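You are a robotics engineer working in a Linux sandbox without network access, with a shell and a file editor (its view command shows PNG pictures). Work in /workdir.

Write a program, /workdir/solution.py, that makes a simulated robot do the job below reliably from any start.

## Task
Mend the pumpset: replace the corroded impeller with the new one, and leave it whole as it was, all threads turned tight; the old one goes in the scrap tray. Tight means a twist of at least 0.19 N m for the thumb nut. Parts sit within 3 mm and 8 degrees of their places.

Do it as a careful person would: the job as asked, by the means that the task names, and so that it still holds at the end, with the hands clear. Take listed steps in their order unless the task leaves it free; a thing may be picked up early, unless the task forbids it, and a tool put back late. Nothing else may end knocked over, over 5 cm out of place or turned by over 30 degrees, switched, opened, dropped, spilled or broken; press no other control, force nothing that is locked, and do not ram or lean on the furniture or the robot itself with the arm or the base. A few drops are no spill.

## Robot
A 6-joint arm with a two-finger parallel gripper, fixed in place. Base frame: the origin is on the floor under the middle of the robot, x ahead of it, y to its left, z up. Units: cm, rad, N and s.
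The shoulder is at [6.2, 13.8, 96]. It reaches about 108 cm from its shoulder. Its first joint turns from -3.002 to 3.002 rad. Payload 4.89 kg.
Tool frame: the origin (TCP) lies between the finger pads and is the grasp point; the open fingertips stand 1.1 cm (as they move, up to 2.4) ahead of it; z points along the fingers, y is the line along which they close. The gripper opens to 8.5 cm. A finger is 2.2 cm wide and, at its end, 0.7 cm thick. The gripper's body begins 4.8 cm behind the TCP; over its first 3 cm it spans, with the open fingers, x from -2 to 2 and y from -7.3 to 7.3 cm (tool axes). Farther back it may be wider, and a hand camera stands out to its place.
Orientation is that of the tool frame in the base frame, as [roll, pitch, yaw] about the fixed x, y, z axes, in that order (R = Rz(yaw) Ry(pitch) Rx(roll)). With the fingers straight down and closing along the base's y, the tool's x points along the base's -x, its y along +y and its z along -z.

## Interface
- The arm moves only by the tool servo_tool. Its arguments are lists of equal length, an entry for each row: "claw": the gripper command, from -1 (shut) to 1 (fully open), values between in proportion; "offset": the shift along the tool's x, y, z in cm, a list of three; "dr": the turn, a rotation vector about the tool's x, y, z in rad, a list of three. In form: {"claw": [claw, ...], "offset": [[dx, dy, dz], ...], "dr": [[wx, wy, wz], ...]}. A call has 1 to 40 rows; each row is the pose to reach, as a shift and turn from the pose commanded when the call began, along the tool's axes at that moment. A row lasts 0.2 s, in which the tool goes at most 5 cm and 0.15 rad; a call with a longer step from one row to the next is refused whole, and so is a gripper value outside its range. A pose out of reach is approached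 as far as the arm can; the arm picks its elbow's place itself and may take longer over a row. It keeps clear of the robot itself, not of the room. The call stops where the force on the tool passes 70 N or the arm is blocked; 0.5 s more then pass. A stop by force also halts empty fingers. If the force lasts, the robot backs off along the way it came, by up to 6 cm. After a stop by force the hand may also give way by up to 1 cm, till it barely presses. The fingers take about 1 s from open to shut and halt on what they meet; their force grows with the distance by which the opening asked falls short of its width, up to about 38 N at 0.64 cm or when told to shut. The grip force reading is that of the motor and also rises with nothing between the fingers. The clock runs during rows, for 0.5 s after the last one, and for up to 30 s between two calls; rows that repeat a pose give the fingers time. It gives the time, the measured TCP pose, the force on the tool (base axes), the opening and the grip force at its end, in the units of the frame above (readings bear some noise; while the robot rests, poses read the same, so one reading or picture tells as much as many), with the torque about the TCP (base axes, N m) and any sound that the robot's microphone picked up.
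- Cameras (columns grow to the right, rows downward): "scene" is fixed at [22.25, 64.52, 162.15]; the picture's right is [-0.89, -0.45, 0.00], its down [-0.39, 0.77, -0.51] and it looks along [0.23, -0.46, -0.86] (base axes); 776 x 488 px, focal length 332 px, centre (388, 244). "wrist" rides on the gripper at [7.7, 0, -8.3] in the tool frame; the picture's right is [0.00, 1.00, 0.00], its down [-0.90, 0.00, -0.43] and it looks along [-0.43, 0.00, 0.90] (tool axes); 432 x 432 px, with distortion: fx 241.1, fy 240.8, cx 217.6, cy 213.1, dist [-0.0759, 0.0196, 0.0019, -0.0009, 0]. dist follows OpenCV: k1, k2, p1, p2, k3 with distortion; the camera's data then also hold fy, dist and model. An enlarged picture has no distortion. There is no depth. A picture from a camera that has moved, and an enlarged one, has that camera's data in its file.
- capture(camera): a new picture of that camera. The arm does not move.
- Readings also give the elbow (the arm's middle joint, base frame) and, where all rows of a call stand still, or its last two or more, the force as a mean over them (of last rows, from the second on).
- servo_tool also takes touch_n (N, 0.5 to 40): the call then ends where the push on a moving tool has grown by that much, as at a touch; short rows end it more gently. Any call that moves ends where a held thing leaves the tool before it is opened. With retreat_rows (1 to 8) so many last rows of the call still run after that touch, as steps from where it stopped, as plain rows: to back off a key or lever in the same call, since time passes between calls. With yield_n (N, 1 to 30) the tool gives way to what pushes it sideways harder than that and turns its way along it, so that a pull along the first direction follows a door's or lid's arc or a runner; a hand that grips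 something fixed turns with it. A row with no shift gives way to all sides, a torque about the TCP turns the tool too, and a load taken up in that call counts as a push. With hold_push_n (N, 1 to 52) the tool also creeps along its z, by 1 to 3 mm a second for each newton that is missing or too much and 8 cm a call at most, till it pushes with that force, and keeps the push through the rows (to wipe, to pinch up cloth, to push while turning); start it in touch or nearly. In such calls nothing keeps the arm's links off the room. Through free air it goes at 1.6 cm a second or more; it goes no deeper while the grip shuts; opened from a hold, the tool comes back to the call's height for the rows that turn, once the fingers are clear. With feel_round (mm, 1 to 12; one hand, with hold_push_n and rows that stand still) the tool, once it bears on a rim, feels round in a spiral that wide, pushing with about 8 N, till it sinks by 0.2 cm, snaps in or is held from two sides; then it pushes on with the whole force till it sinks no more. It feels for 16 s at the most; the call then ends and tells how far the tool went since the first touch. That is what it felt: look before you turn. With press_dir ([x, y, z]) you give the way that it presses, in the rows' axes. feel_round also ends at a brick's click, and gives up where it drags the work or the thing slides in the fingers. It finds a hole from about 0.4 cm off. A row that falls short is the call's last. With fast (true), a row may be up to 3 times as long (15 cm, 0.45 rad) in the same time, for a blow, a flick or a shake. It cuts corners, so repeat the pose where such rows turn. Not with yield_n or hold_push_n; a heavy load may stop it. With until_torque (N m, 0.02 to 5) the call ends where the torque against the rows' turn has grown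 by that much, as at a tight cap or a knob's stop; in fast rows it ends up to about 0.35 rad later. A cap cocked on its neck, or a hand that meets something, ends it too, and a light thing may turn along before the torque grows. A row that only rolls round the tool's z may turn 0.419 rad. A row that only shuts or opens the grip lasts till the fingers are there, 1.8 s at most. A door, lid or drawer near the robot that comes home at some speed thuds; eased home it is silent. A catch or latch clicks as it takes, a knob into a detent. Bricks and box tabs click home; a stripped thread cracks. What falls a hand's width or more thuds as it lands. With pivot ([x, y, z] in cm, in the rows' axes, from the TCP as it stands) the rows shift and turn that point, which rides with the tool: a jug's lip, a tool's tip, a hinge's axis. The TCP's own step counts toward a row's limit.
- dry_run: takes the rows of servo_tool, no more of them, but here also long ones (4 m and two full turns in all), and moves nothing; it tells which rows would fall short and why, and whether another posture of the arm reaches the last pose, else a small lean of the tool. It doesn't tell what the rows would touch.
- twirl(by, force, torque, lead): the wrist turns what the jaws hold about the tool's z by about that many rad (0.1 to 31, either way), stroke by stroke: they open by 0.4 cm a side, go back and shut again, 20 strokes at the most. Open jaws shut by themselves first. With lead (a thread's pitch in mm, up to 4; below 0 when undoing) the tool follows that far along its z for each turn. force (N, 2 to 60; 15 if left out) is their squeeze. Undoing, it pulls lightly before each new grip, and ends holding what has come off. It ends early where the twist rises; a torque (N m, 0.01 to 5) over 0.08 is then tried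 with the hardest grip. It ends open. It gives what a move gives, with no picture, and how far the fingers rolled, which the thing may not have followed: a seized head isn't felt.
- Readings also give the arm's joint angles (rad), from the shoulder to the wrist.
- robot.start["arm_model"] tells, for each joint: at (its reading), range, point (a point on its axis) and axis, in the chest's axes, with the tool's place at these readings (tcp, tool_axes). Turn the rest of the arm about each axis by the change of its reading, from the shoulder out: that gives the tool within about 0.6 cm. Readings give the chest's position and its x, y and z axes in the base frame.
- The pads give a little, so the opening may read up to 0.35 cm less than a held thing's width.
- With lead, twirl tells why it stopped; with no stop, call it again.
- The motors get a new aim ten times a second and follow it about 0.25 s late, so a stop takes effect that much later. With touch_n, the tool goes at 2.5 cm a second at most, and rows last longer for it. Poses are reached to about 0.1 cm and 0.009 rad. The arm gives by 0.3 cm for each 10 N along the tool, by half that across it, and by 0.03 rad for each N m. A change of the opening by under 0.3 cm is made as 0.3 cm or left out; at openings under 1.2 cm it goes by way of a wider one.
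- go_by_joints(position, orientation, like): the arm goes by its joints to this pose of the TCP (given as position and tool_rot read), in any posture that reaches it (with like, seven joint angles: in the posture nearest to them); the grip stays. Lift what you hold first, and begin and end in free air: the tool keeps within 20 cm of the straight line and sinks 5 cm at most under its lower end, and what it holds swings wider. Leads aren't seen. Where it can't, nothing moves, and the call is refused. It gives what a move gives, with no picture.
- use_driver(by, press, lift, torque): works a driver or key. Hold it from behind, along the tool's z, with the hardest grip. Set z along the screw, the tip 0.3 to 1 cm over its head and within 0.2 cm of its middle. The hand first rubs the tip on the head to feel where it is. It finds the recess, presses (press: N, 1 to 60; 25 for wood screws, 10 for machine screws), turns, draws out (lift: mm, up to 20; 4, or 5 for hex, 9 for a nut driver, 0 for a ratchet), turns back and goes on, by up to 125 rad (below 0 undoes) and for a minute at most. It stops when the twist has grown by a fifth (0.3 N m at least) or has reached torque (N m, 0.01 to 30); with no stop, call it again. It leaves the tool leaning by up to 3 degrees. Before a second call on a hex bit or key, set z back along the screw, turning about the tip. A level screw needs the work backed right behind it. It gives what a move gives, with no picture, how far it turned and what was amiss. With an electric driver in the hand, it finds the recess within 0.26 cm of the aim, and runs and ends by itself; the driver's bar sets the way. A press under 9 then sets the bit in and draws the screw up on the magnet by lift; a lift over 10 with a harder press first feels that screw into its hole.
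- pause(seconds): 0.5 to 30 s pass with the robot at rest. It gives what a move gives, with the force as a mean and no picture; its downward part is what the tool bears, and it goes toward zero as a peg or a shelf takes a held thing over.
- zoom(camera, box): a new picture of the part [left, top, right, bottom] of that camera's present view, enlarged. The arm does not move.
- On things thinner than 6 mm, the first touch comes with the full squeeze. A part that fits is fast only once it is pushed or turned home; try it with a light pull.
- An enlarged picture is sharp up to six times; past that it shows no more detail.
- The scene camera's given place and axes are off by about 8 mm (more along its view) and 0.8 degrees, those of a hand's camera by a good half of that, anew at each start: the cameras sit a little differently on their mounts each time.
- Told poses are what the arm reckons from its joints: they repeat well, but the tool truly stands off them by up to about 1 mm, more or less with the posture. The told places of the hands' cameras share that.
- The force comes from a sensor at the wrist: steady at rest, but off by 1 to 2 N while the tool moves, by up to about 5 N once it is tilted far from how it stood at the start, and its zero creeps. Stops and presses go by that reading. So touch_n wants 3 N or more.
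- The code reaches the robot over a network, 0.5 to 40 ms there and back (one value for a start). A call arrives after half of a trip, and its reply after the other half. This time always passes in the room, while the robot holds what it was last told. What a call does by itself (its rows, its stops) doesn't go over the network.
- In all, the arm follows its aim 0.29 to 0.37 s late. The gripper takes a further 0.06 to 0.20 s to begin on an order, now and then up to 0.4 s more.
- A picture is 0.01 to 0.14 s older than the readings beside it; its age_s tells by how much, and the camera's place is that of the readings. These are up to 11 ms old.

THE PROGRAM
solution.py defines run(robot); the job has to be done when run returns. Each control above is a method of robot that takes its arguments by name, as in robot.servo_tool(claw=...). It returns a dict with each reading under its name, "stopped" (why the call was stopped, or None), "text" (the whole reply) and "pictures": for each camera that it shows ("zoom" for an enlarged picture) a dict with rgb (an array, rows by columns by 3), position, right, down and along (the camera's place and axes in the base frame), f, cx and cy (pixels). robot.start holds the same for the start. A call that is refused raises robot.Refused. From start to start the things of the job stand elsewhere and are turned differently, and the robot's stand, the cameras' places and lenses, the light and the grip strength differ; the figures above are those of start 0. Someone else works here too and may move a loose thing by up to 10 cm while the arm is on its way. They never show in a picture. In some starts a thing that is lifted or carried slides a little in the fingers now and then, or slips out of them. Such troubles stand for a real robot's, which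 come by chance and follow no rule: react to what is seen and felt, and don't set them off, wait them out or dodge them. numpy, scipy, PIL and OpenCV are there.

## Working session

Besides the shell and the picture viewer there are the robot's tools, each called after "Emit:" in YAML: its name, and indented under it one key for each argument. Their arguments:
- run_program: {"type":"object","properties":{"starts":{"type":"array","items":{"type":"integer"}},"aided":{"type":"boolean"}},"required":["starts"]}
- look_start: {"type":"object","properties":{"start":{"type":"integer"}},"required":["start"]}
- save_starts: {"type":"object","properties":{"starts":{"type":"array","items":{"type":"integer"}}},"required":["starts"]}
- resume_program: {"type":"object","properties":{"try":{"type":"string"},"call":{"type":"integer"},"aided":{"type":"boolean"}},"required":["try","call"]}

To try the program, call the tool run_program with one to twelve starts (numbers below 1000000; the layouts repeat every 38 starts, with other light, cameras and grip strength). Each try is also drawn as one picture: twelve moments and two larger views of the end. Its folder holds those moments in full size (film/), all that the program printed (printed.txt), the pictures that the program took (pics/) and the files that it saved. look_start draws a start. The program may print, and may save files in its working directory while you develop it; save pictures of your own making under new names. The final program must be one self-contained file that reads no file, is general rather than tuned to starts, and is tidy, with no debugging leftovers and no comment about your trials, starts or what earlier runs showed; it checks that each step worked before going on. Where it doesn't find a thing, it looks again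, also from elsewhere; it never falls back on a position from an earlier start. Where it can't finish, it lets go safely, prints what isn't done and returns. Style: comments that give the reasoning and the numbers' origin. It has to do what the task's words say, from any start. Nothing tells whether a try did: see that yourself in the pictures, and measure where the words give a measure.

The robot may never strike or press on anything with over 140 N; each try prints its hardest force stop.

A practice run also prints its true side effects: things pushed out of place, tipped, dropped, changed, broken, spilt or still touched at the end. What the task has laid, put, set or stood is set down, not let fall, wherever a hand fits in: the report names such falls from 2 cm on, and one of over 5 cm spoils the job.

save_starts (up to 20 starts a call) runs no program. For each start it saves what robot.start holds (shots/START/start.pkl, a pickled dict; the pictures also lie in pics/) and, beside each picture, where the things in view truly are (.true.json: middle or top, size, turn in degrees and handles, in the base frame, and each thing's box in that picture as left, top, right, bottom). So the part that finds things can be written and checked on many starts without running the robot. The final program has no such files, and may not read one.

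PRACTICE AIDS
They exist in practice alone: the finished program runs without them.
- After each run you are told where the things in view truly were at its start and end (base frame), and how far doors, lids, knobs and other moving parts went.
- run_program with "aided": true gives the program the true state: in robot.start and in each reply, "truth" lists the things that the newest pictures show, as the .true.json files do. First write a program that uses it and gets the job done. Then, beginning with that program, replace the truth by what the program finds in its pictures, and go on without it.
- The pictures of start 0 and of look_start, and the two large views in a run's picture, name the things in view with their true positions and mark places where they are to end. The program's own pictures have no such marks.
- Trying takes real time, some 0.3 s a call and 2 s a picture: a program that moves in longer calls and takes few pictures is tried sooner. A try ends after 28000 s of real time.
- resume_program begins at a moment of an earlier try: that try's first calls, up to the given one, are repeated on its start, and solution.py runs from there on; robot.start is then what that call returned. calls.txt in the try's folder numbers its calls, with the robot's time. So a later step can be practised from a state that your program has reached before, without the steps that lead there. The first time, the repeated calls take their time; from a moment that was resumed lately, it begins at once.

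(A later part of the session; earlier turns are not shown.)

Emit:
run_program:
  starts: [2003,2008,2013,2018,2023,2028,2033,2038,2043,2048,2053,2058]

```text
start 2003: the program ran to its end; ended at 1021 s after 449 calls; force stops 0; side effects: none; picture: runs/039_start2003/film.png
truly, at the start (base frame, cm): new impeller middle [38.4, 57.6, 75.2], turned 80.0 degrees; pump cover middle [55.5, 62.6, 91.4], turned -45.0 degrees; thumb nut middle [52.2, 59.3, 92.1], turned -45.0 degrees; thumb nut middle [60.0, 61.4, 92.1], turned -45.0 degrees; thumb nut middle [54.3, 67.1, 92.1], turned -45.0 degrees; scrap tray top [36.8, 82.0, 74.4], turned -45.0 degrees
truly, at the end (base frame, cm): pump cover middle [55.5, 62.7, 91.4], turned -45.0 degrees; thumb nut middle [52.2, 59.3, 92.1], turned 115.0 degrees; thumb nut middle [60.0, 61.4, 92.1], turned 74.0 degrees; thumb nut middle [54.3, 67.1, 92.1], turned 109.0 degrees; corroded impeller middle [36.2, 80.9, 75.6], turned 0.0 degrees; scrap tray top [36.8, 82.0, 74.4], turned -45.0 degrees; scrap tray middle [36.8, 82.0, 75.2], turned -45.0 degrees
The pumpset is mended.

start 2008: the program ran to its end; ended at 985 s after 443 calls; force stops 0; side effects: none; picture: runs/039_start2008/film.png
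truly, at the start (base frame, cm): new impeller middle [48.9, 53.7, 75.2], turned -52.0 degrees; pump cover middle [73.2, 52.0, 91.4], turned -45.0 degrees; thumb nut middle [69.9, 48.6, 92.1], turned -45.0 degrees; thumb nut middle [77.7, 50.8, 92.1], turned -45.0 degrees; thumb nut middle [72.0, 56.5, 92.1], turned -45.0 degrees; scrap tray top [54.4, 71.4, 74.4], turned -45.0 degrees
truly, at the end (base frame, cm): pump cover middle [73.3, 52.0, 91.4], turned -45.0 degrees; thumb nut middle [69.9, 48.6, 92.1], turned 151.0 degrees; thumb nut middle [77.7, 50.8, 92.1], turned 151.0 degrees; thumb nut middle [72.0, 56.5, 92.1], turned 109.0 degrees; corroded impeller middle [53.8, 70.3, 75.6], turned -30.0 degrees; scrap tray top [54.4, 71.4, 74.4], turned -45.0 degrees; leaflet middle [103.8, 54.7, 87.3], turned -33.0 degrees; scrap tray middle [54.4, 71.4, 75.2], turned -45.0 degrees
The pumpset is mended.

start 2013: the program ran to its end; ended at 1026 s after 456 calls; force stops 0; side effects: none; picture: runs/039_start2013/film.png
truly, at the start (base frame, cm): new impeller middle [69.4, 36.9, 75.2], turned -166.0 degrees; pump cover middle [66.1, 52.0, 91.4], turned -45.0 degrees; thumb nut middle [62.8, 48.6, 92.1], turned -45.0 degrees; thumb nut middle [70.7, 50.8, 92.1], turned -45.0 degrees; thumb nut middle [64.9, 56.5, 92.1], turned -45.0 degrees; scrap tray top [47.4, 71.4, 74.4], turned -45.0 degrees
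truly, at the end (base frame, cm): pump cover middle [66.1, 52.0, 91.4], turned -45.0 degrees; thumb nut middle [62.8, 48.6, 92.1], turned 76.0 degrees; thumb nut middle [70.7, 50.8, 92.1], turned 75.0 degrees; thumb nut middle [64.9, 56.5, 92.1], turned 46.0 degrees; corroded impeller middle [46.8, 70.5, 75.6], turned -32.0 degrees; scrap tray top [47.4, 71.4, 74.4], turned -45.0 degrees; scrap tray middle [47.4, 71.4, 75.2], turned -45.0 degrees
The pumpset is mended.

start 2018: the program ran to its end; ended at 1033 s after 449 calls; force stops 0; side effects: none; picture: runs/039_start2018/film.png
truly, at the start (base frame, cm): new impeller middle [43.1, 30.9, 75.2], turned -99.0 degrees; pump cover middle [55.5, 48.5, 91.4], turned -45.0 degrees; thumb nut middle [52.2, 45.1, 92.1], turned -45.0 degrees; thumb nut middle [60.0, 47.2, 92.1], turned -45.0 degrees; thumb nut middle [54.3, 53.0, 92.1], turned -45.0 degrees; scrap tray top [36.7, 67.9, 74.4], turned -45.0 degrees
truly, at the end (base frame, cm): pump cover middle [55.4, 48.5, 91.4], turned -45.0 degrees; thumb nut middle [52.2, 45.1, 92.1], turned 76.0 degrees; thumb nut middle [60.0, 47.2, 92.1], turned 80.0 degrees; thumb nut middle [54.3, 53.0, 92.1], turned 52.0 degrees; corroded impeller middle [36.1, 67.1, 75.6], turned -30.0 degrees; scrap tray top [36.7, 67.9, 74.4], turned -45.0 degrees; scrap tray middle [36.7, 67.9, 75.2], turned -45.0 degrees; leaflet middle [88.5, 34.7, 87.3], turned -56.0 degrees
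The pumpset is mended.

start 2023: the program ran to its end; ended at 1082 s after 473 calls; force stops 0; side effects: none; picture: runs/039_start2023/film.png
truly, at the start (base frame, cm): new impeller middle [85.7, 38.1, 75.2], turned 9.0 degrees; pump cover middle [66.1, 52.0, 91.4], turned -45.0 degrees; thumb nut middle [62.8, 48.7, 92.1], turned -45.0 degrees; thumb nut middle [70.6, 50.8, 92.1], turned -45.0 degrees; thumb nut middle [64.9, 56.5, 92.1], turned -45.0 degrees; scrap tray top [47.3, 71.4, 74.4], turned -45.0 degrees
truly, at the end (base frame, cm): pump cover middle [66.1, 52.1, 91.4], turned -45.0 degrees; thumb nut middle [62.8, 48.7, 92.1], turned 90.0 degrees; thumb nut middle [70.6, 50.8, 92.1], turned 150.0 degrees; thumb nut middle [64.9, 56.5, 92.1], turned 140.0 degrees; corroded impeller middle [46.9, 70.6, 75.6], turned -30.0 degrees; scrap tray top [47.3, 71.4, 74.4], turned -45.0 degrees; scrap tray middle [47.3, 71.4, 75.2], turned -45.0 degrees
The pumpset is mended.

start 2028: the program ran to its end; ended at 1085 s after 496 calls; force stops 0; side effects: none; picture: runs/039_start2028/film.png
truly, at the start (base frame, cm): new impeller middle [68.7, 42.1, 75.2], turned 90.0 degrees; pump cover middle [66.1, 59.0, 91.4], turned -45.0 degrees; thumb nut middle [62.8, 55.7, 92.1], turned -45.0 degrees; thumb nut middle [70.7, 57.8, 92.1], turned -45.0 degrees; thumb nut middle [64.9, 63.6, 92.1], turned -45.0 degrees; scrap tray top [47.4, 78.5, 74.4], turned -45.0 degrees
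truly, at the end (base frame, cm): pump cover middle [66.1, 59.1, 91.4], turned -165.0 degrees; thumb nut middle [62.8, 55.7, 92.1], turned 81.0 degrees; thumb nut middle [70.7, 57.8, 92.1], turned 84.0 degrees; thumb nut middle [64.9, 63.6, 92.1], turned 133.0 degrees; corroded impeller middle [46.8, 77.6, 75.6], turned -33.0 degrees; scrap tray top [47.4, 78.5, 74.4], turned -45.0 degrees; scrap tray middle [47.4, 78.5, 75.2], turned -45.0 degrees; leaflet middle [99.8, 70.0, 87.3], turned -46.0 degrees
take off the cover: the cover slipped out of the fingers
take off the cover: the cover slipped out of the fingers
The pumpset is mended.

start 2033: the program ran to its end; ended at 1204 s after 531 calls; force stops 0; side effects: none; picture: runs/039_start2033/film.png
truly, at the start (base frame, cm): new impeller middle [103.3, -5.4, 75.2], turned -98.0 degrees; pump cover middle [88.5, 5.0, 91.4], turned -90.0 degrees; thumb nut middle [83.8, 5.0, 92.1], turned -90.0 degrees; thumb nut middle [90.9, 0.9, 92.1], turned -90.0 degrees; thumb nut middle [90.9, 9.1, 92.1], turned -90.0 degrees; scrap tray top [89.0, 32.0, 74.4], turned -90.0 degrees
truly, at the end (base frame, cm): pump cover middle [88.5, 5.1, 91.4], turned -90.0 degrees; thumb nut middle [83.8, 5.0, 92.1], turned 44.0 degrees; thumb nut middle [90.9, 0.9, 92.1], turned 36.0 degrees; thumb nut middle [90.9, 9.1, 92.1], turned 63.0 degrees; corroded impeller middle [87.9, 31.7, 75.6], turned 114.0 degrees; scrap tray top [89.0, 32.0, 74.4], turned -90.0 degrees; scrap tray middle [89.0, 32.0, 75.2], turned -90.0 degrees
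put the old impeller in the scrap tray: the corroded impeller slipped out of the fingers
press the new impeller home: the new impeller slipped out of the fingers
The pumpset is mended.

start 2038: the program ran to its end; ended at 1042 s after 463 calls; force stops 0; side effects: none; picture: runs/039_start2038/film.png
truly, at the start (base frame, cm): new impeller middle [80.2, 42.6, 75.2], turned -74.0 degrees; pump cover middle [69.6, 55.5, 91.4], turned -45.0 degrees; thumb nut middle [66.3, 52.2, 92.1], turned -45.0 degrees; thumb nut middle [74.2, 54.3, 92.1], turned -45.0 degrees; thumb nut middle [68.4, 60.1, 92.1], turned -45.0 degrees; scrap tray top [50.9, 75.0, 74.4], turned -45.0 degrees
truly, at the end (base frame, cm): pump cover middle [69.6, 55.5, 91.4], turned -45.0 degrees; thumb nut middle [66.3, 52.2, 92.1], turned 71.0 degrees; thumb nut middle [74.2, 54.3, 92.1], turned 79.0 degrees; thumb nut middle [68.4, 60.1, 92.1], turned 50.0 degrees; corroded impeller middle [50.3, 74.2, 75.6], turned -45.0 degrees; scrap tray top [50.9, 75.0, 74.4], turned -45.0 degrees; leaflet middle [102.8, 58.3, 87.3], turned -49.0 degrees; scrap tray middle [50.9, 75.0, 75.2], turned -45.0 degrees
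The pumpset is mended.

start 2043: the program ran to its end; ended at 1035 s after 462 calls; force stops 0; side effects: none; picture: runs/039_start2043/film.png
truly, at the start (base frame, cm): new impeller middle [79.8, 39.1, 75.2], turned 31.0 degrees; pump cover middle [66.1, 44.9, 91.4], turned -45.0 degrees; thumb nut middle [62.8, 41.6, 92.1], turned -45.0 degrees; thumb nut middle [70.7, 43.7, 92.1], turned -45.0 degrees; thumb nut middle [64.9, 49.4, 92.1], turned -45.0 degrees; scrap tray top [47.4, 64.3, 74.4], turned -45.0 degrees
truly, at the end (base frame, cm): pump cover middle [66.1, 45.0, 91.4], turned -45.0 degrees; thumb nut middle [62.8, 41.6, 92.1], turned 137.0 degrees; thumb nut middle [70.7, 43.7, 92.1], turned 153.0 degrees; thumb nut middle [64.9, 49.4, 92.1], turned 124.0 degrees; corroded impeller middle [46.9, 63.4, 75.6], turned -48.0 degrees; scrap tray top [47.4, 64.3, 74.4], turned -45.0 degrees; leaflet middle [96.1, 51.5, 87.3], turned -39.0 degrees; scrap tray middle [47.4, 64.3, 75.2], turned -45.0 degrees
The pumpset is mended.

start 2048: the program ran to its end; ended at 1037 s after 462 calls; force stops 0; side effects: none; picture: runs/039_start2048/film.png
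truly, at the start (base frame, cm): new impeller middle [70.3, 37.4, 75.2], turned 155.0 degrees; pump cover middle [62.6, 48.4, 91.4], turned -45.0 degrees; thumb nut middle [59.3, 45.1, 92.1], turned -45.0 degrees; thumb nut middle [67.1, 47.2, 92.1], turned -45.0 degrees; thumb nut middle [61.4, 53.0, 92.1], turned -45.0 degrees; scrap tray top [43.8, 67.9, 74.4], turned -45.0 degrees
truly, at the end (base frame, cm): pump cover middle [62.6, 48.5, 91.4], turned -45.0 degrees; thumb nut middle [59.3, 45.1, 92.1], turned 89.0 degrees; thumb nut middle [67.1, 47.2, 92.1], turned 77.0 degrees; thumb nut middle [61.4, 53.0, 92.1], turned 49.0 degrees; corroded impeller middle [43.4, 67.0, 75.6], turned -31.0 degrees; scrap tray top [43.8, 67.9, 74.4], turned -45.0 degrees; leaflet middle [94.1, 47.3, 87.3], turned -40.0 degrees; scrap tray middle [43.8, 67.9, 75.2], turned -45.0 degrees
The pumpset is mended.

start 2053: the program ran to its end; ended at 1091 s after 487 calls; force stops 0; side effects: none; picture: runs/039_start2053/film.png
truly, at the start (base frame, cm): new impeller middle [74.4, 16.2, 75.2], turned 160.0 degrees; pump cover middle [58.5, 20.0, 91.4], turned -90.0 degrees; thumb nut middle [53.8, 20.0, 92.1], turned -90.0 degrees; thumb nut middle [60.9, 15.9, 92.1], turned -90.0 degrees; thumb nut middle [60.8, 24.1, 92.1], turned -90.0 degrees; scrap tray top [59.0, 47.0, 74.4], turned -90.0 degrees
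truly, at the end (base frame, cm): pump cover middle [58.6, 20.0, 91.4], turned -90.0 degrees; thumb nut middle [53.8, 20.0, 92.1], turned -127.0 degrees; thumb nut middle [60.9, 15.9, 92.1], turned 88.0 degrees; thumb nut middle [60.9, 24.1, 92.1], turned 44.0 degrees; corroded impeller middle [58.3, 46.3, 75.6], turned -75.0 degrees; scrap tray top [59.0, 47.0, 74.4], turned -90.0 degrees; scrap tray middle [59.0, 47.0, 75.2], turned -90.0 degrees
take off nut 1: the thumb nut slipped out of the fingers
The pumpset is mended.

start 2058: the program ran to its end; ended at 1320 s after 586 calls; force stops 0; side effects: none; picture: runs/039_start2058/film.png
truly, at the start (base frame, cm): new impeller middle [81.6, 51.4, 75.2], turned 75.0 degrees; pump cover middle [66.1, 59.0, 91.4], turned -45.0 degrees; thumb nut middle [62.8, 55.7, 92.1], turned -45.0 degrees; thumb nut middle [70.7, 57.8, 92.1], turned -45.0 degrees; thumb nut middle [64.9, 63.6, 92.1], turned -45.0 degrees; scrap tray top [47.4, 78.5, 74.4], turned -45.0 degrees
truly, at the end (base frame, cm): pump cover middle [66.0, 59.1, 91.4], turned -45.0 degrees; thumb nut middle [62.8, 55.7, 92.1], turned 90.0 degrees; thumb nut middle [70.7, 57.8, 92.1], turned -103.0 degrees; thumb nut middle [64.9, 63.6, 92.1], turned 53.0 degrees; corroded impeller middle [46.9, 77.4, 75.6], turned -30.0 degrees; scrap tray top [47.4, 78.5, 74.4], turned -45.0 degrees; leaflet middle [97.6, 65.6, 87.3], turned -31.0 degrees; scrap tray middle [47.4, 78.5, 75.2], turned -45.0 degrees
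run on nut 2: the thumb nut is no longer where it was
run on nut 2: the thumb nut slipped out of the fingers
The pumpset is mended.
```

Emit:
run_program:
  starts: [3002,3005,3006,3009,3010,3011,3015,3016,3020,3022,3024,3025]

```text
start 3002: the program ran to its end; ended at 1013 s after 445 calls; force stops 0; side effects: none; picture: runs/040_start3002/film.png
truly, at the start (base frame, cm): new impeller middle [59.9, 38.2, 75.2], turned 145.0 degrees; pump cover middle [66.1, 59.0, 91.4], turned -45.0 degrees; thumb nut middle [62.8, 55.7, 92.1], turned -45.0 degrees; thumb nut middle [70.7, 57.8, 92.1], turned -45.0 degrees; thumb nut middle [64.9, 63.6, 92.1], turned -45.0 degrees; scrap tray top [47.4, 78.5, 74.4], turned -45.0 degrees
truly, at the end (base frame, cm): pump cover middle [66.1, 59.1, 91.4], turned -45.0 degrees; thumb nut middle [62.8, 55.7, 92.1], turned 73.0 degrees; thumb nut middle [70.7, 57.8, 92.1], turned 84.0 degrees; thumb nut middle [64.9, 63.6, 92.1], turned 123.0 degrees; corroded impeller middle [46.7, 77.6, 75.6], turned -15.0 degrees; scrap tray top [47.4, 78.5, 74.4], turned -45.0 degrees; leaflet middle [98.2, 61.5, 87.3], turned -41.0 degrees; scrap tray middle [47.4, 78.5, 75.2], turned -45.0 degrees
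The pumpset is mended.

start 3005: the program ran to its end; ended at 1160 s after 520 calls; force stops 0; side effects: none; picture: runs/040_start3005/film.png
truly, at the start (base frame, cm): new impeller middle [66.0, 48.8, 75.2], turned -123.0 degrees; pump cover middle [55.5, 62.6, 91.4], turned -45.0 degrees; thumb nut middle [52.2, 59.3, 92.1], turned -45.0 degrees; thumb nut middle [60.0, 61.4, 92.1], turned -45.0 degrees; thumb nut middle [54.3, 67.1, 92.1], turned -45.0 degrees; scrap tray top [36.8, 82.0, 74.4], turned -45.0 degrees
truly, at the end (base frame, cm): pump cover middle [55.5, 62.6, 91.4], turned -45.0 degrees; thumb nut middle [52.2, 59.3, 92.1], turned 140.0 degrees; thumb nut middle [60.0, 61.4, 92.1], turned 79.0 degrees; thumb nut middle [54.3, 67.1, 92.1], turned 23.0 degrees; corroded impeller middle [36.2, 80.8, 75.6], turned -30.0 degrees; scrap tray top [36.8, 82.0, 74.4], turned -45.0 degrees; scrap tray middle [36.8, 82.0, 75.2], turned -45.0 degrees
run on nut 3: the thumb nut slipped out of the fingers
The pumpset is mended.

start 3006: the program ran to its end; ended at 1130 s after 507 calls; force stops 0; side effects: none; picture: runs/040_start3006/film.png
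truly, at the start (base frame, cm): new impeller middle [43.1, 30.9, 75.2], turned -99.0 degrees; pump cover middle [55.5, 48.4, 91.4], turned -45.0 degrees; thumb nut middle [52.2, 45.1, 92.1], turned -45.0 degrees; thumb nut middle [60.0, 47.2, 92.1], turned -45.0 degrees; thumb nut middle [54.3, 53.0, 92.1], turned -45.0 degrees; scrap tray top [36.8, 67.9, 74.4], turned -45.0 degrees
truly, at the end (base frame, cm): pump cover middle [55.5, 48.5, 91.4], turned -45.0 degrees; thumb nut middle [52.2, 45.1, 92.1], turned -2.0 degrees; thumb nut middle [60.0, 47.2, 92.1], turned 69.0 degrees; thumb nut middle [54.3, 53.0, 92.1], turned 57.0 degrees; corroded impeller middle [36.3, 66.8, 75.6], turned -32.0 degrees; scrap tray top [36.8, 67.9, 74.4], turned -45.0 degrees; scrap tray middle [36.8, 67.9, 75.2], turned -45.0 degrees; leaflet middle [88.5, 34.7, 87.3], turned -56.0 degrees
run on nut 1: the thumb nut is no longer where it was
The pumpset is mended.

start 3009: the program ran to its end; ended at 1043 s after 459 calls; force stops 0; side effects: none; picture: runs/040_start3009/film.png
truly, at the start (base frame, cm): new impeller middle [65.2, 41.5, 75.2], turned -51.0 degrees; pump cover middle [62.6, 62.6, 91.4], turned -45.0 degrees; thumb nut middle [59.2, 59.3, 92.1], turned -45.0 degrees; thumb nut middle [67.1, 61.4, 92.1], turned -45.0 degrees; thumb nut middle [61.3, 67.1, 92.1], turned -45.0 degrees; scrap tray top [43.8, 82.0, 74.4], turned -45.0 degrees
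truly, at the end (base frame, cm): pump cover middle [62.6, 62.6, 91.4], turned -45.0 degrees; thumb nut middle [59.2, 59.3, 92.1], turned 82.0 degrees; thumb nut middle [67.1, 61.4, 92.1], turned 70.0 degrees; thumb nut middle [61.3, 67.1, 92.1], turned 107.0 degrees; corroded impeller middle [43.5, 81.0, 75.6], turned -27.0 degrees; scrap tray top [43.8, 82.0, 74.4], turned -45.0 degrees; scrap tray middle [43.8, 82.0, 75.2], turned -45.0 degrees
The pumpset is mended.

start 3010: the program ran to its end; ended at 1050 s after 450 calls; force stops 0; side effects: none; picture: runs/040_start3010/film.png
truly, at the start (base frame, cm): new impeller middle [57.0, 42.9, 75.2], turned 176.0 degrees; pump cover middle [52.0, 59.0, 91.4], turned -45.0 degrees; thumb nut middle [48.6, 55.7, 92.1], turned -45.0 degrees; thumb nut middle [56.5, 57.8, 92.1], turned -45.0 degrees; thumb nut middle [50.8, 63.6, 92.1], turned -45.0 degrees; scrap tray top [33.2, 78.5, 74.4], turned -45.0 degrees
truly, at the end (base frame, cm): pump cover middle [52.0, 59.0, 91.4], turned -45.0 degrees; thumb nut middle [48.6, 55.7, 92.1], turned 142.0 degrees; thumb nut middle [56.5, 57.8, 92.1], turned 151.0 degrees; thumb nut middle [50.8, 63.6, 92.1], turned 76.0 degrees; corroded impeller middle [32.9, 77.6, 75.6], turned -30.0 degrees; scrap tray top [33.2, 78.5, 74.4], turned -45.0 degrees; leaflet middle [80.0, 62.5, 87.3], turned -52.0 degrees; scrap tray middle [33.2, 78.5, 75.2], turned -45.0 degrees
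The pumpset is mended.

start 3011: the program ran to its end; ended at 1164 s after 493 calls; force stops 0; side effects: none; picture: runs/040_start3011/film.png
truly, at the start (base frame, cm): new impeller middle [85.7, 38.0, 75.2], turned 9.0 degrees; pump cover middle [66.1, 52.0, 91.4], turned -45.0 degrees; thumb nut middle [62.8, 48.6, 92.1], turned -45.0 degrees; thumb nut middle [70.7, 50.8, 92.1], turned -45.0 degrees; thumb nut middle [64.9, 56.5, 92.1], turned -45.0 degrees; scrap tray top [47.4, 71.4, 74.4], turned -45.0 degrees
truly, at the end (base frame, cm): pump cover middle [66.2, 51.9, 91.4], turned -45.0 degrees; thumb nut middle [62.8, 48.6, 92.1], turned 66.0 degrees; thumb nut middle [70.7, 50.8, 92.1], turned 72.0 degrees; thumb nut middle [64.9, 56.5, 92.1], turned 23.0 degrees; corroded impeller middle [46.8, 70.4, 75.6], turned -45.0 degrees; scrap tray top [47.4, 71.4, 74.4], turned -45.0 degrees; scrap tray middle [47.4, 71.4, 75.2], turned -45.0 degrees
take off nut 3: the thumb nut slipped out of the fingers
The pumpset is mended.

start 3015: the program ran to its end; ended at 1488 s after 1138 calls; force stops 0; side effects: none; picture: runs/040_start3015/film.png
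truly, at the start (base frame, cm): new impeller middle [47.3, 50.6, 75.2], turned -40.0 degrees; pump cover middle [62.6, 48.4, 91.4], turned -45.0 degrees; thumb nut middle [59.3, 45.1, 92.1], turned -45.0 degrees; thumb nut middle [67.1, 47.2, 92.1], turned -45.0 degrees; thumb nut middle [61.4, 53.0, 92.1], turned -45.0 degrees; scrap tray top [43.8, 67.9, 74.4], turned -45.0 degrees
truly, at the end (base frame, cm): pump cover middle [62.6, 48.5, 91.4], turned -45.0 degrees; thumb nut middle [59.3, 45.1, 92.1], turned 111.0 degrees; thumb nut middle [67.1, 47.2, 92.1], turned 115.0 degrees; thumb nut middle [5.7, 17.8, 5.8], turned 83.0 degrees; corroded impeller middle [43.2, 67.0, 75.6], turned -30.0 degrees; scrap tray top [43.8, 67.9, 74.4], turned -45.0 degrees
run on nut 3: the thumb nut slipped out of the fingers
run on nut 3: the thumb nut is nowhere to be seen
run on nut 3: the thumb nut is nowhere to be seen
run on nut 3: the thumb nut is nowhere to be seen
run on nut 3: the thumb nut is nowhere to be seen
run on nut 3: the thumb nut is nowhere to be seen
run on nut 3: the thumb nut is nowhere to be seen
Not done: run on nut 3; tighten nut 1; tighten nut 2; tighten nut 3; check the closed pump

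start 3016: the program ran to its end; ended at 1060 s after 473 calls; force stops 0; side effects: none; picture: runs/040_start3016/film.png
truly, at the start (base frame, cm): new impeller middle [68.7, 42.1, 75.2], turned 90.0 degrees; pump cover middle [66.1, 59.0, 91.4], turned -45.0 degrees; thumb nut middle [62.8, 55.7, 92.1], turned -45.0 degrees; thumb nut middle [70.7, 57.8, 92.1], turned -45.0 degrees; thumb nut middle [64.9, 63.6, 92.1], turned -45.0 degrees; scrap tray top [47.4, 78.5, 74.4], turned -45.0 degrees
truly, at the end (base frame, cm): pump cover middle [66.1, 59.1, 91.4], turned -45.0 degrees; thumb nut middle [62.8, 55.7, 92.1], turned 89.0 degrees; thumb nut middle [70.7, 57.8, 92.1], turned 81.0 degrees; thumb nut middle [64.9, 63.6, 92.1], turned 130.0 degrees; corroded impeller middle [47.0, 77.5, 75.6], turned -15.0 degrees; scrap tray top [47.4, 78.5, 74.4], turned -45.0 degrees; scrap tray middle [47.4, 78.5, 75.2], turned -45.0 degrees; leaflet middle [99.8, 70.0, 87.3], turned -46.0 degrees
run on nut 1: the thumb nut is no longer where it was
The pumpset is mended.

start 3020: the program ran to its end; ended at 1217 s after 540 calls; force stops 0; side effects: none; picture: runs/040_start3020/film.png
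truly, at the start (base frame, cm): new impeller middle [68.0, 41.9, 75.2], turned 93.0 degrees; pump cover middle [55.5, 62.6, 91.4], turned -45.0 degrees; thumb nut middle [52.2, 59.3, 92.1], turned -45.0 degrees; thumb nut middle [60.0, 61.4, 92.1], turned -45.0 degrees; thumb nut middle [54.3, 67.1, 92.1], turned -45.0 degrees; scrap tray top [36.7, 82.0, 74.4], turned -45.0 degrees
truly, at the end (base frame, cm): pump cover middle [55.5, 62.7, 91.4], turned -45.0 degrees; thumb nut middle [52.2, 59.3, 92.1], turned 136.0 degrees; thumb nut middle [60.0, 61.4, 92.1], turned 116.0 degrees; thumb nut middle [54.3, 67.1, 92.1], turned 128.0 degrees; corroded impeller middle [36.4, 81.2, 75.6], turned -26.0 degrees; scrap tray top [36.7, 82.0, 74.4], turned -45.0 degrees; scrap tray middle [36.7, 82.0, 75.2], turned -45.0 degrees
take off nut 3: the thumb nut slipped out of the fingers
take off the cover: the cover slipped out of the fingers
press the new impeller home: the new impeller slipped out of the fingers
The pumpset is mended.

start 3022: the program ran to its end; ended at 1013 s after 459 calls; force stops 0; side effects: none; picture: runs/040_start3022/film.png
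truly, at the start (base frame, cm): new impeller middle [78.4, 36.2, 75.2], turned 1.0 degrees; pump cover middle [66.1, 44.9, 91.4], turned -45.0 degrees; thumb nut middle [62.8, 41.6, 92.1], turned -45.0 degrees; thumb nut middle [70.7, 43.7, 92.1], turned -45.0 degrees; thumb nut middle [64.9, 49.4, 92.1], turned -45.0 degrees; scrap tray top [47.4, 64.3, 74.4], turned -45.0 degrees
truly, at the end (base frame, cm): pump cover middle [66.1, 44.9, 91.4], turned -45.0 degrees; thumb nut middle [62.8, 41.6, 92.1], turned 137.0 degrees; thumb nut middle [70.7, 43.7, 92.1], turned 136.0 degrees; thumb nut middle [64.9, 49.4, 92.1], turned 35.0 degrees; corroded impeller middle [46.7, 63.3, 75.6], turned -45.0 degrees; scrap tray top [47.4, 64.3, 74.4], turned -45.0 degrees; scrap tray middle [47.4, 64.3, 75.2], turned -45.0 degrees; leaflet middle [102.9, 44.4, 87.3], turned -54.0 degrees
The pumpset is mended.

start 3024: the program ran to its end; ended at 1124 s after 490 calls; force stops 0; side effects: none; picture: runs/040_start3024/film.png
truly, at the start (base frame, cm): new impeller middle [87.6, 22.0, 75.2], turned -179.0 degrees; pump cover middle [73.5, 25.0, 91.4], turned -90.0 degrees; thumb nut middle [68.8, 25.0, 92.1], turned -90.0 degrees; thumb nut middle [75.9, 20.9, 92.1], turned -90.0 degrees; thumb nut middle [75.9, 29.1, 92.1], turned -90.0 degrees; scrap tray top [74.0, 52.0, 74.4], turned -90.0 degrees
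truly, at the end (base frame, cm): pump cover middle [73.6, 25.0, 91.4], turned -90.0 degrees; thumb nut middle [68.8, 25.0, 92.1], turned 89.0 degrees; thumb nut middle [75.9, 20.9, 92.1], turned 38.0 degrees; thumb nut middle [75.9, 29.1, 92.1], turned 34.0 degrees; corroded impeller middle [73.2, 51.2, 75.6], turned -75.0 degrees; scrap tray top [74.0, 52.0, 74.4], turned -90.0 degrees; scrap tray middle [74.0, 52.0, 75.2], turned -90.0 degrees
The pumpset is mended.

start 3025: the program ran to its end; ended at 1068 s after 466 calls; force stops 0; side effects: none; picture: runs/040_start3025/film.png
truly, at the start (base frame, cm): new impeller middle [49.6, 55.5, 75.2], turned 116.0 degrees; pump cover middle [62.6, 48.4, 91.4], turned -45.0 degrees; thumb nut middle [59.3, 45.1, 92.1], turned -45.0 degrees; thumb nut middle [67.1, 47.2, 92.1], turned -45.0 degrees; thumb nut middle [61.4, 53.0, 92.1], turned -45.0 degrees; scrap tray top [43.8, 67.9, 74.4], turned -45.0 degrees
truly, at the end (base frame, cm): pump cover middle [62.6, 48.5, 91.4], turned -45.0 degrees; thumb nut middle [59.3, 45.1, 92.1], turned 65.0 degrees; thumb nut middle [67.1, 47.2, 92.1], turned 82.0 degrees; thumb nut middle [61.4, 53.0, 92.1], turned 53.0 degrees; corroded impeller middle [43.5, 67.2, 75.6], turned -45.0 degrees; scrap tray top [43.8, 67.9, 74.4], turned -45.0 degrees; scrap tray middle [43.8, 67.9, 75.2], turned -45.0 degrees; leaflet middle [99.0, 40.1, 87.3], turned -41.0 degrees
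The pumpset is mended.
```

```bash
cd /workdir && ls -la solution.py && wc -l solution.py && python -m py_compile solution.py && echo compiled && ls -dt */ | head && find . -maxdepth 3 -path '*3015*' | head -20 && grep -n -i -E "open\(|truth|pickle|imwrite|\.save\(|np\.load" solution.py
```

```text
-rw-r--r-- 1 agent agent 74567 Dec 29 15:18 solution.py
1397 solution.py
compiled
__pycache__/
runs/
dev/
shots/
pics/
start0/
./runs/040_start3015
./runs/040_start3015/film
./runs/040_start3015/calls.txt
./runs/040_start3015/solution.py
./runs/040_start3015/printed.txt
./runs/040_start3015/pics
./runs/040_start3015/film.png
727:    def open(self, width):
732:        self.open(0.0)
1042:        self.arm.open(8.5)
1071:        self.arm.open(8.5)
1097:        self.arm.open(8.5)
1104:        self.arm.open(planned.opening)
1123:            self.arm.open(part.bite + SPARE)
1131:        self.arm.open(self.arm.held.bite + SPARE)
1219:        self.arm.open(nut.width + SPARE)
1224:        self.arm.open(nut.width + SPARE)
1290:        self.arm.open(8.5)
1306:        self.arm.open(8.5)
1336:        self.arm.open(8.5)
1362:            arm.open(arm.opening + SPARE)
```

```bash
cd /workdir && cmp solution.py runs/040_start3015/solution.py && echo same; cat runs/040_start3015/printed.txt; echo; tail -60 runs/040_start3015/calls.txt | cut -c1-200; ls runs/040_start3015/film runs/040_start3015/pics | head -120
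```

```text
same
run on nut 3: the thumb nut slipped out of the fingers
run on nut 3: the thumb nut is nowhere to be seen
run on nut 3: the thumb nut is nowhere to be seen
run on nut 3: the thumb nut is nowhere to be seen
run on nut 3: the thumb nut is nowhere to be seen
run on nut 3: the thumb nut is nowhere to be seen
run on nut 3: the thumb nut is nowhere to be seen
Not done: run on nut 3; tighten nut 1; tighten nut 2; tighten nut 3; check the closed pump

1079 1438.0 s zoom
1080 1438.4 s zoom
1081 1438.8 s zoom
1082 1439.2 s zoom
1083 1439.6 s zoom
1084 1440.1 s zoom
1085 1440.6 s zoom
1086 1441.2 s zoom
1087 1441.6 s zoom
1088 1442.1 s zoom
1089 1442.5 s zoom
1090 1443.1 s zoom
1091 1443.5 s zoom
1092 1443.8 s zoom
1093 1444.2 s zoom
1094 1449.5 s servo_tool
1095 1449.5 s capture
1096 1450.0 s zoom
1097 1450.3 s zoom
1098 1450.6 s zoom
1099 1450.9 s zoom
1100 1454.8 s servo_tool
1101 1454.8 s capture
1102 1455.2 s zoom
1103 1455.4 s zoom
1104 1455.7 s zoom
1105 1455.9 s zoom
1106 1456.1 s zoom
1107 1456.3 s zoom
1108 1456.5 s zoom
1109 1456.7 s zoom
1110 1462.4 s servo_tool
1111 1462.4 s capture
1112 1463.0 s zoom
1113 1463.4 s zoom
1114 1463.8 s zoom
1115 1464.2 s zoom
1116 1464.6 s zoom
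1117 1465.0 s zoom
1118 1465.4 s zoom
1119 1465.7 s zoom
1120 1466.1 s zoom
1121 1473.0 s servo_tool
1122 1473.0 s capture
1123 1473.4 s zoom
1124 1474.0 s zoom
1125 1474.4 s zoom
1126 1474.7 s zoom
1127 1475.1 s zoom
1128 1475.5 s zoom
1129 1475.9 s zoom
1130 1483.6 s servo_tool
1131 1483.6 s capture
1132 1484.0 s zoom
1133 1484.4 s zoom
1134 1484.9 s zoom
1135 1485.2 s zoom
1136 1485.6 s zoom
1137 1486.0 s zoom
1138 1487.7 s servo_tool
runs/040_start3015/film:
00_0s.png
01_42s.png
02_96s.png
03_148s.png
04_238s.png
05_332s.png
06_518s.png
07_718s.png
08_891s.png
09_1044s.png
10_1289s.png
11_1488s.png

runs/040_start3015/pics:
000_scene.json
000_scene.png
000_wrist.json
000_wrist.png
003_wrist.json
003_wrist.png
006_wrist.json
006_wrist.png
007_zoom.json
007_zoom.png
008_zoom.json
008_zoom.png
012_zoom.json
012_zoom.png
018_zoom.json
018_zoom.png
024_zoom.json
024_zoom.png
034_wrist.json
034_wrist.png
035_zoom.json
035_zoom.png
038_wrist.json
038_wrist.png
040_zoom.json
040_zoom.png
082_zoom.json
082_zoom.png
088_zoom.json
088_zoom.png
1000_zoom.json
1000_zoom.png
1001_zoom.json
1001_zoom.png
1002_zoom.json
1002_zoom.png
1003_zoom.json
1003_zoom.png
1004_zoom.json
1004_zoom.png
1005_zoom.json
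1005_zoom.png
1008_wrist.json
1008_wrist.png
1009_zoom.json
1009_zoom.png
1010_zoom.json
1010_zoom.png
1011_zoom.json
1011_zoom.png
1012_zoom.json
1012_zoom.png
1013_zoom.json
1013_zoom.png
1014_zoom.json
1014_zoom.png
1015_zoom.json
1015_zoom.png
1016_zoom.json
1016_zoom.png
1017_zoom.json
1017_zoom.png
1018_zoom.json
1018_zoom.png
1019_zoom.json
1019_zoom.png
1020_zoom.json
1020_zoom.png
1021_zoom.json
1021_zoom.png
1022_zoom.json
1022_zoom.png
1023_zoom.json
1023_zoom.png
1025_wrist.json
1025_wrist.png
1026_zoom.json
1026_zoom.png
1027_zoom.json
1027_zoom.png
1028_zoom.json
1028_zoom.png
1029_zoom.json
1029_zoom.png
1030_zoom.json
1030_zoom.png
1032_wrist.json
1032_wrist.png
1033_zoom.json
1033_zoom.png
1034_zoom.json
1034_zoom.png
1035_zoom.json
1035_zoom.png
1036_zoom.json
1036_zoom.png
1037_zoom.json
1037_zoom.png
1038_zoom.json
1038_zoom.png
1039_zoom.json
1039_zoom.png
1042_wrist.json
1042_wrist.png
1043_zoom.json
```

View /workdir/runs/040_start3015/film.png

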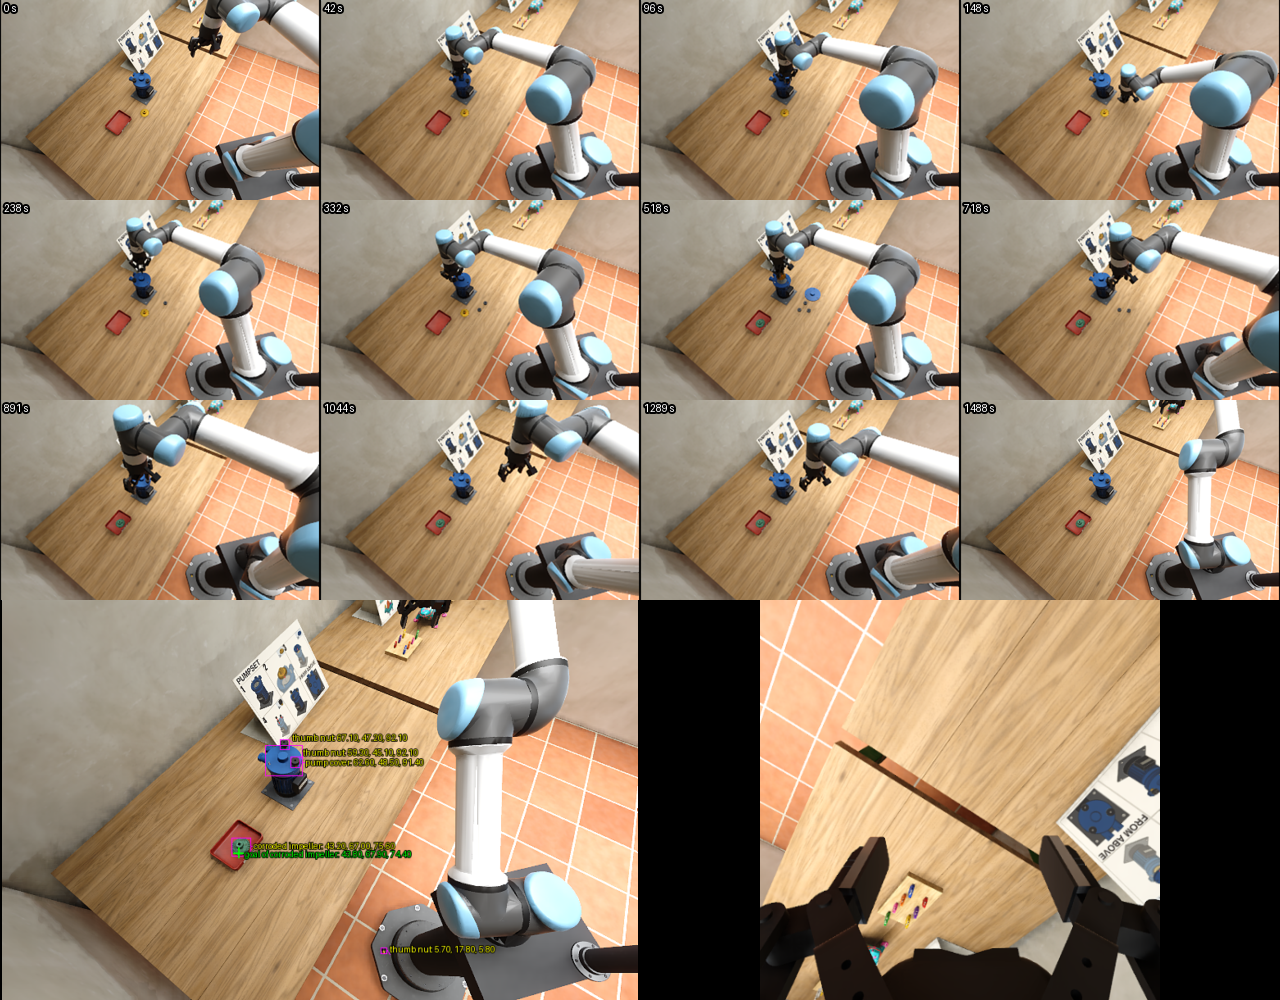

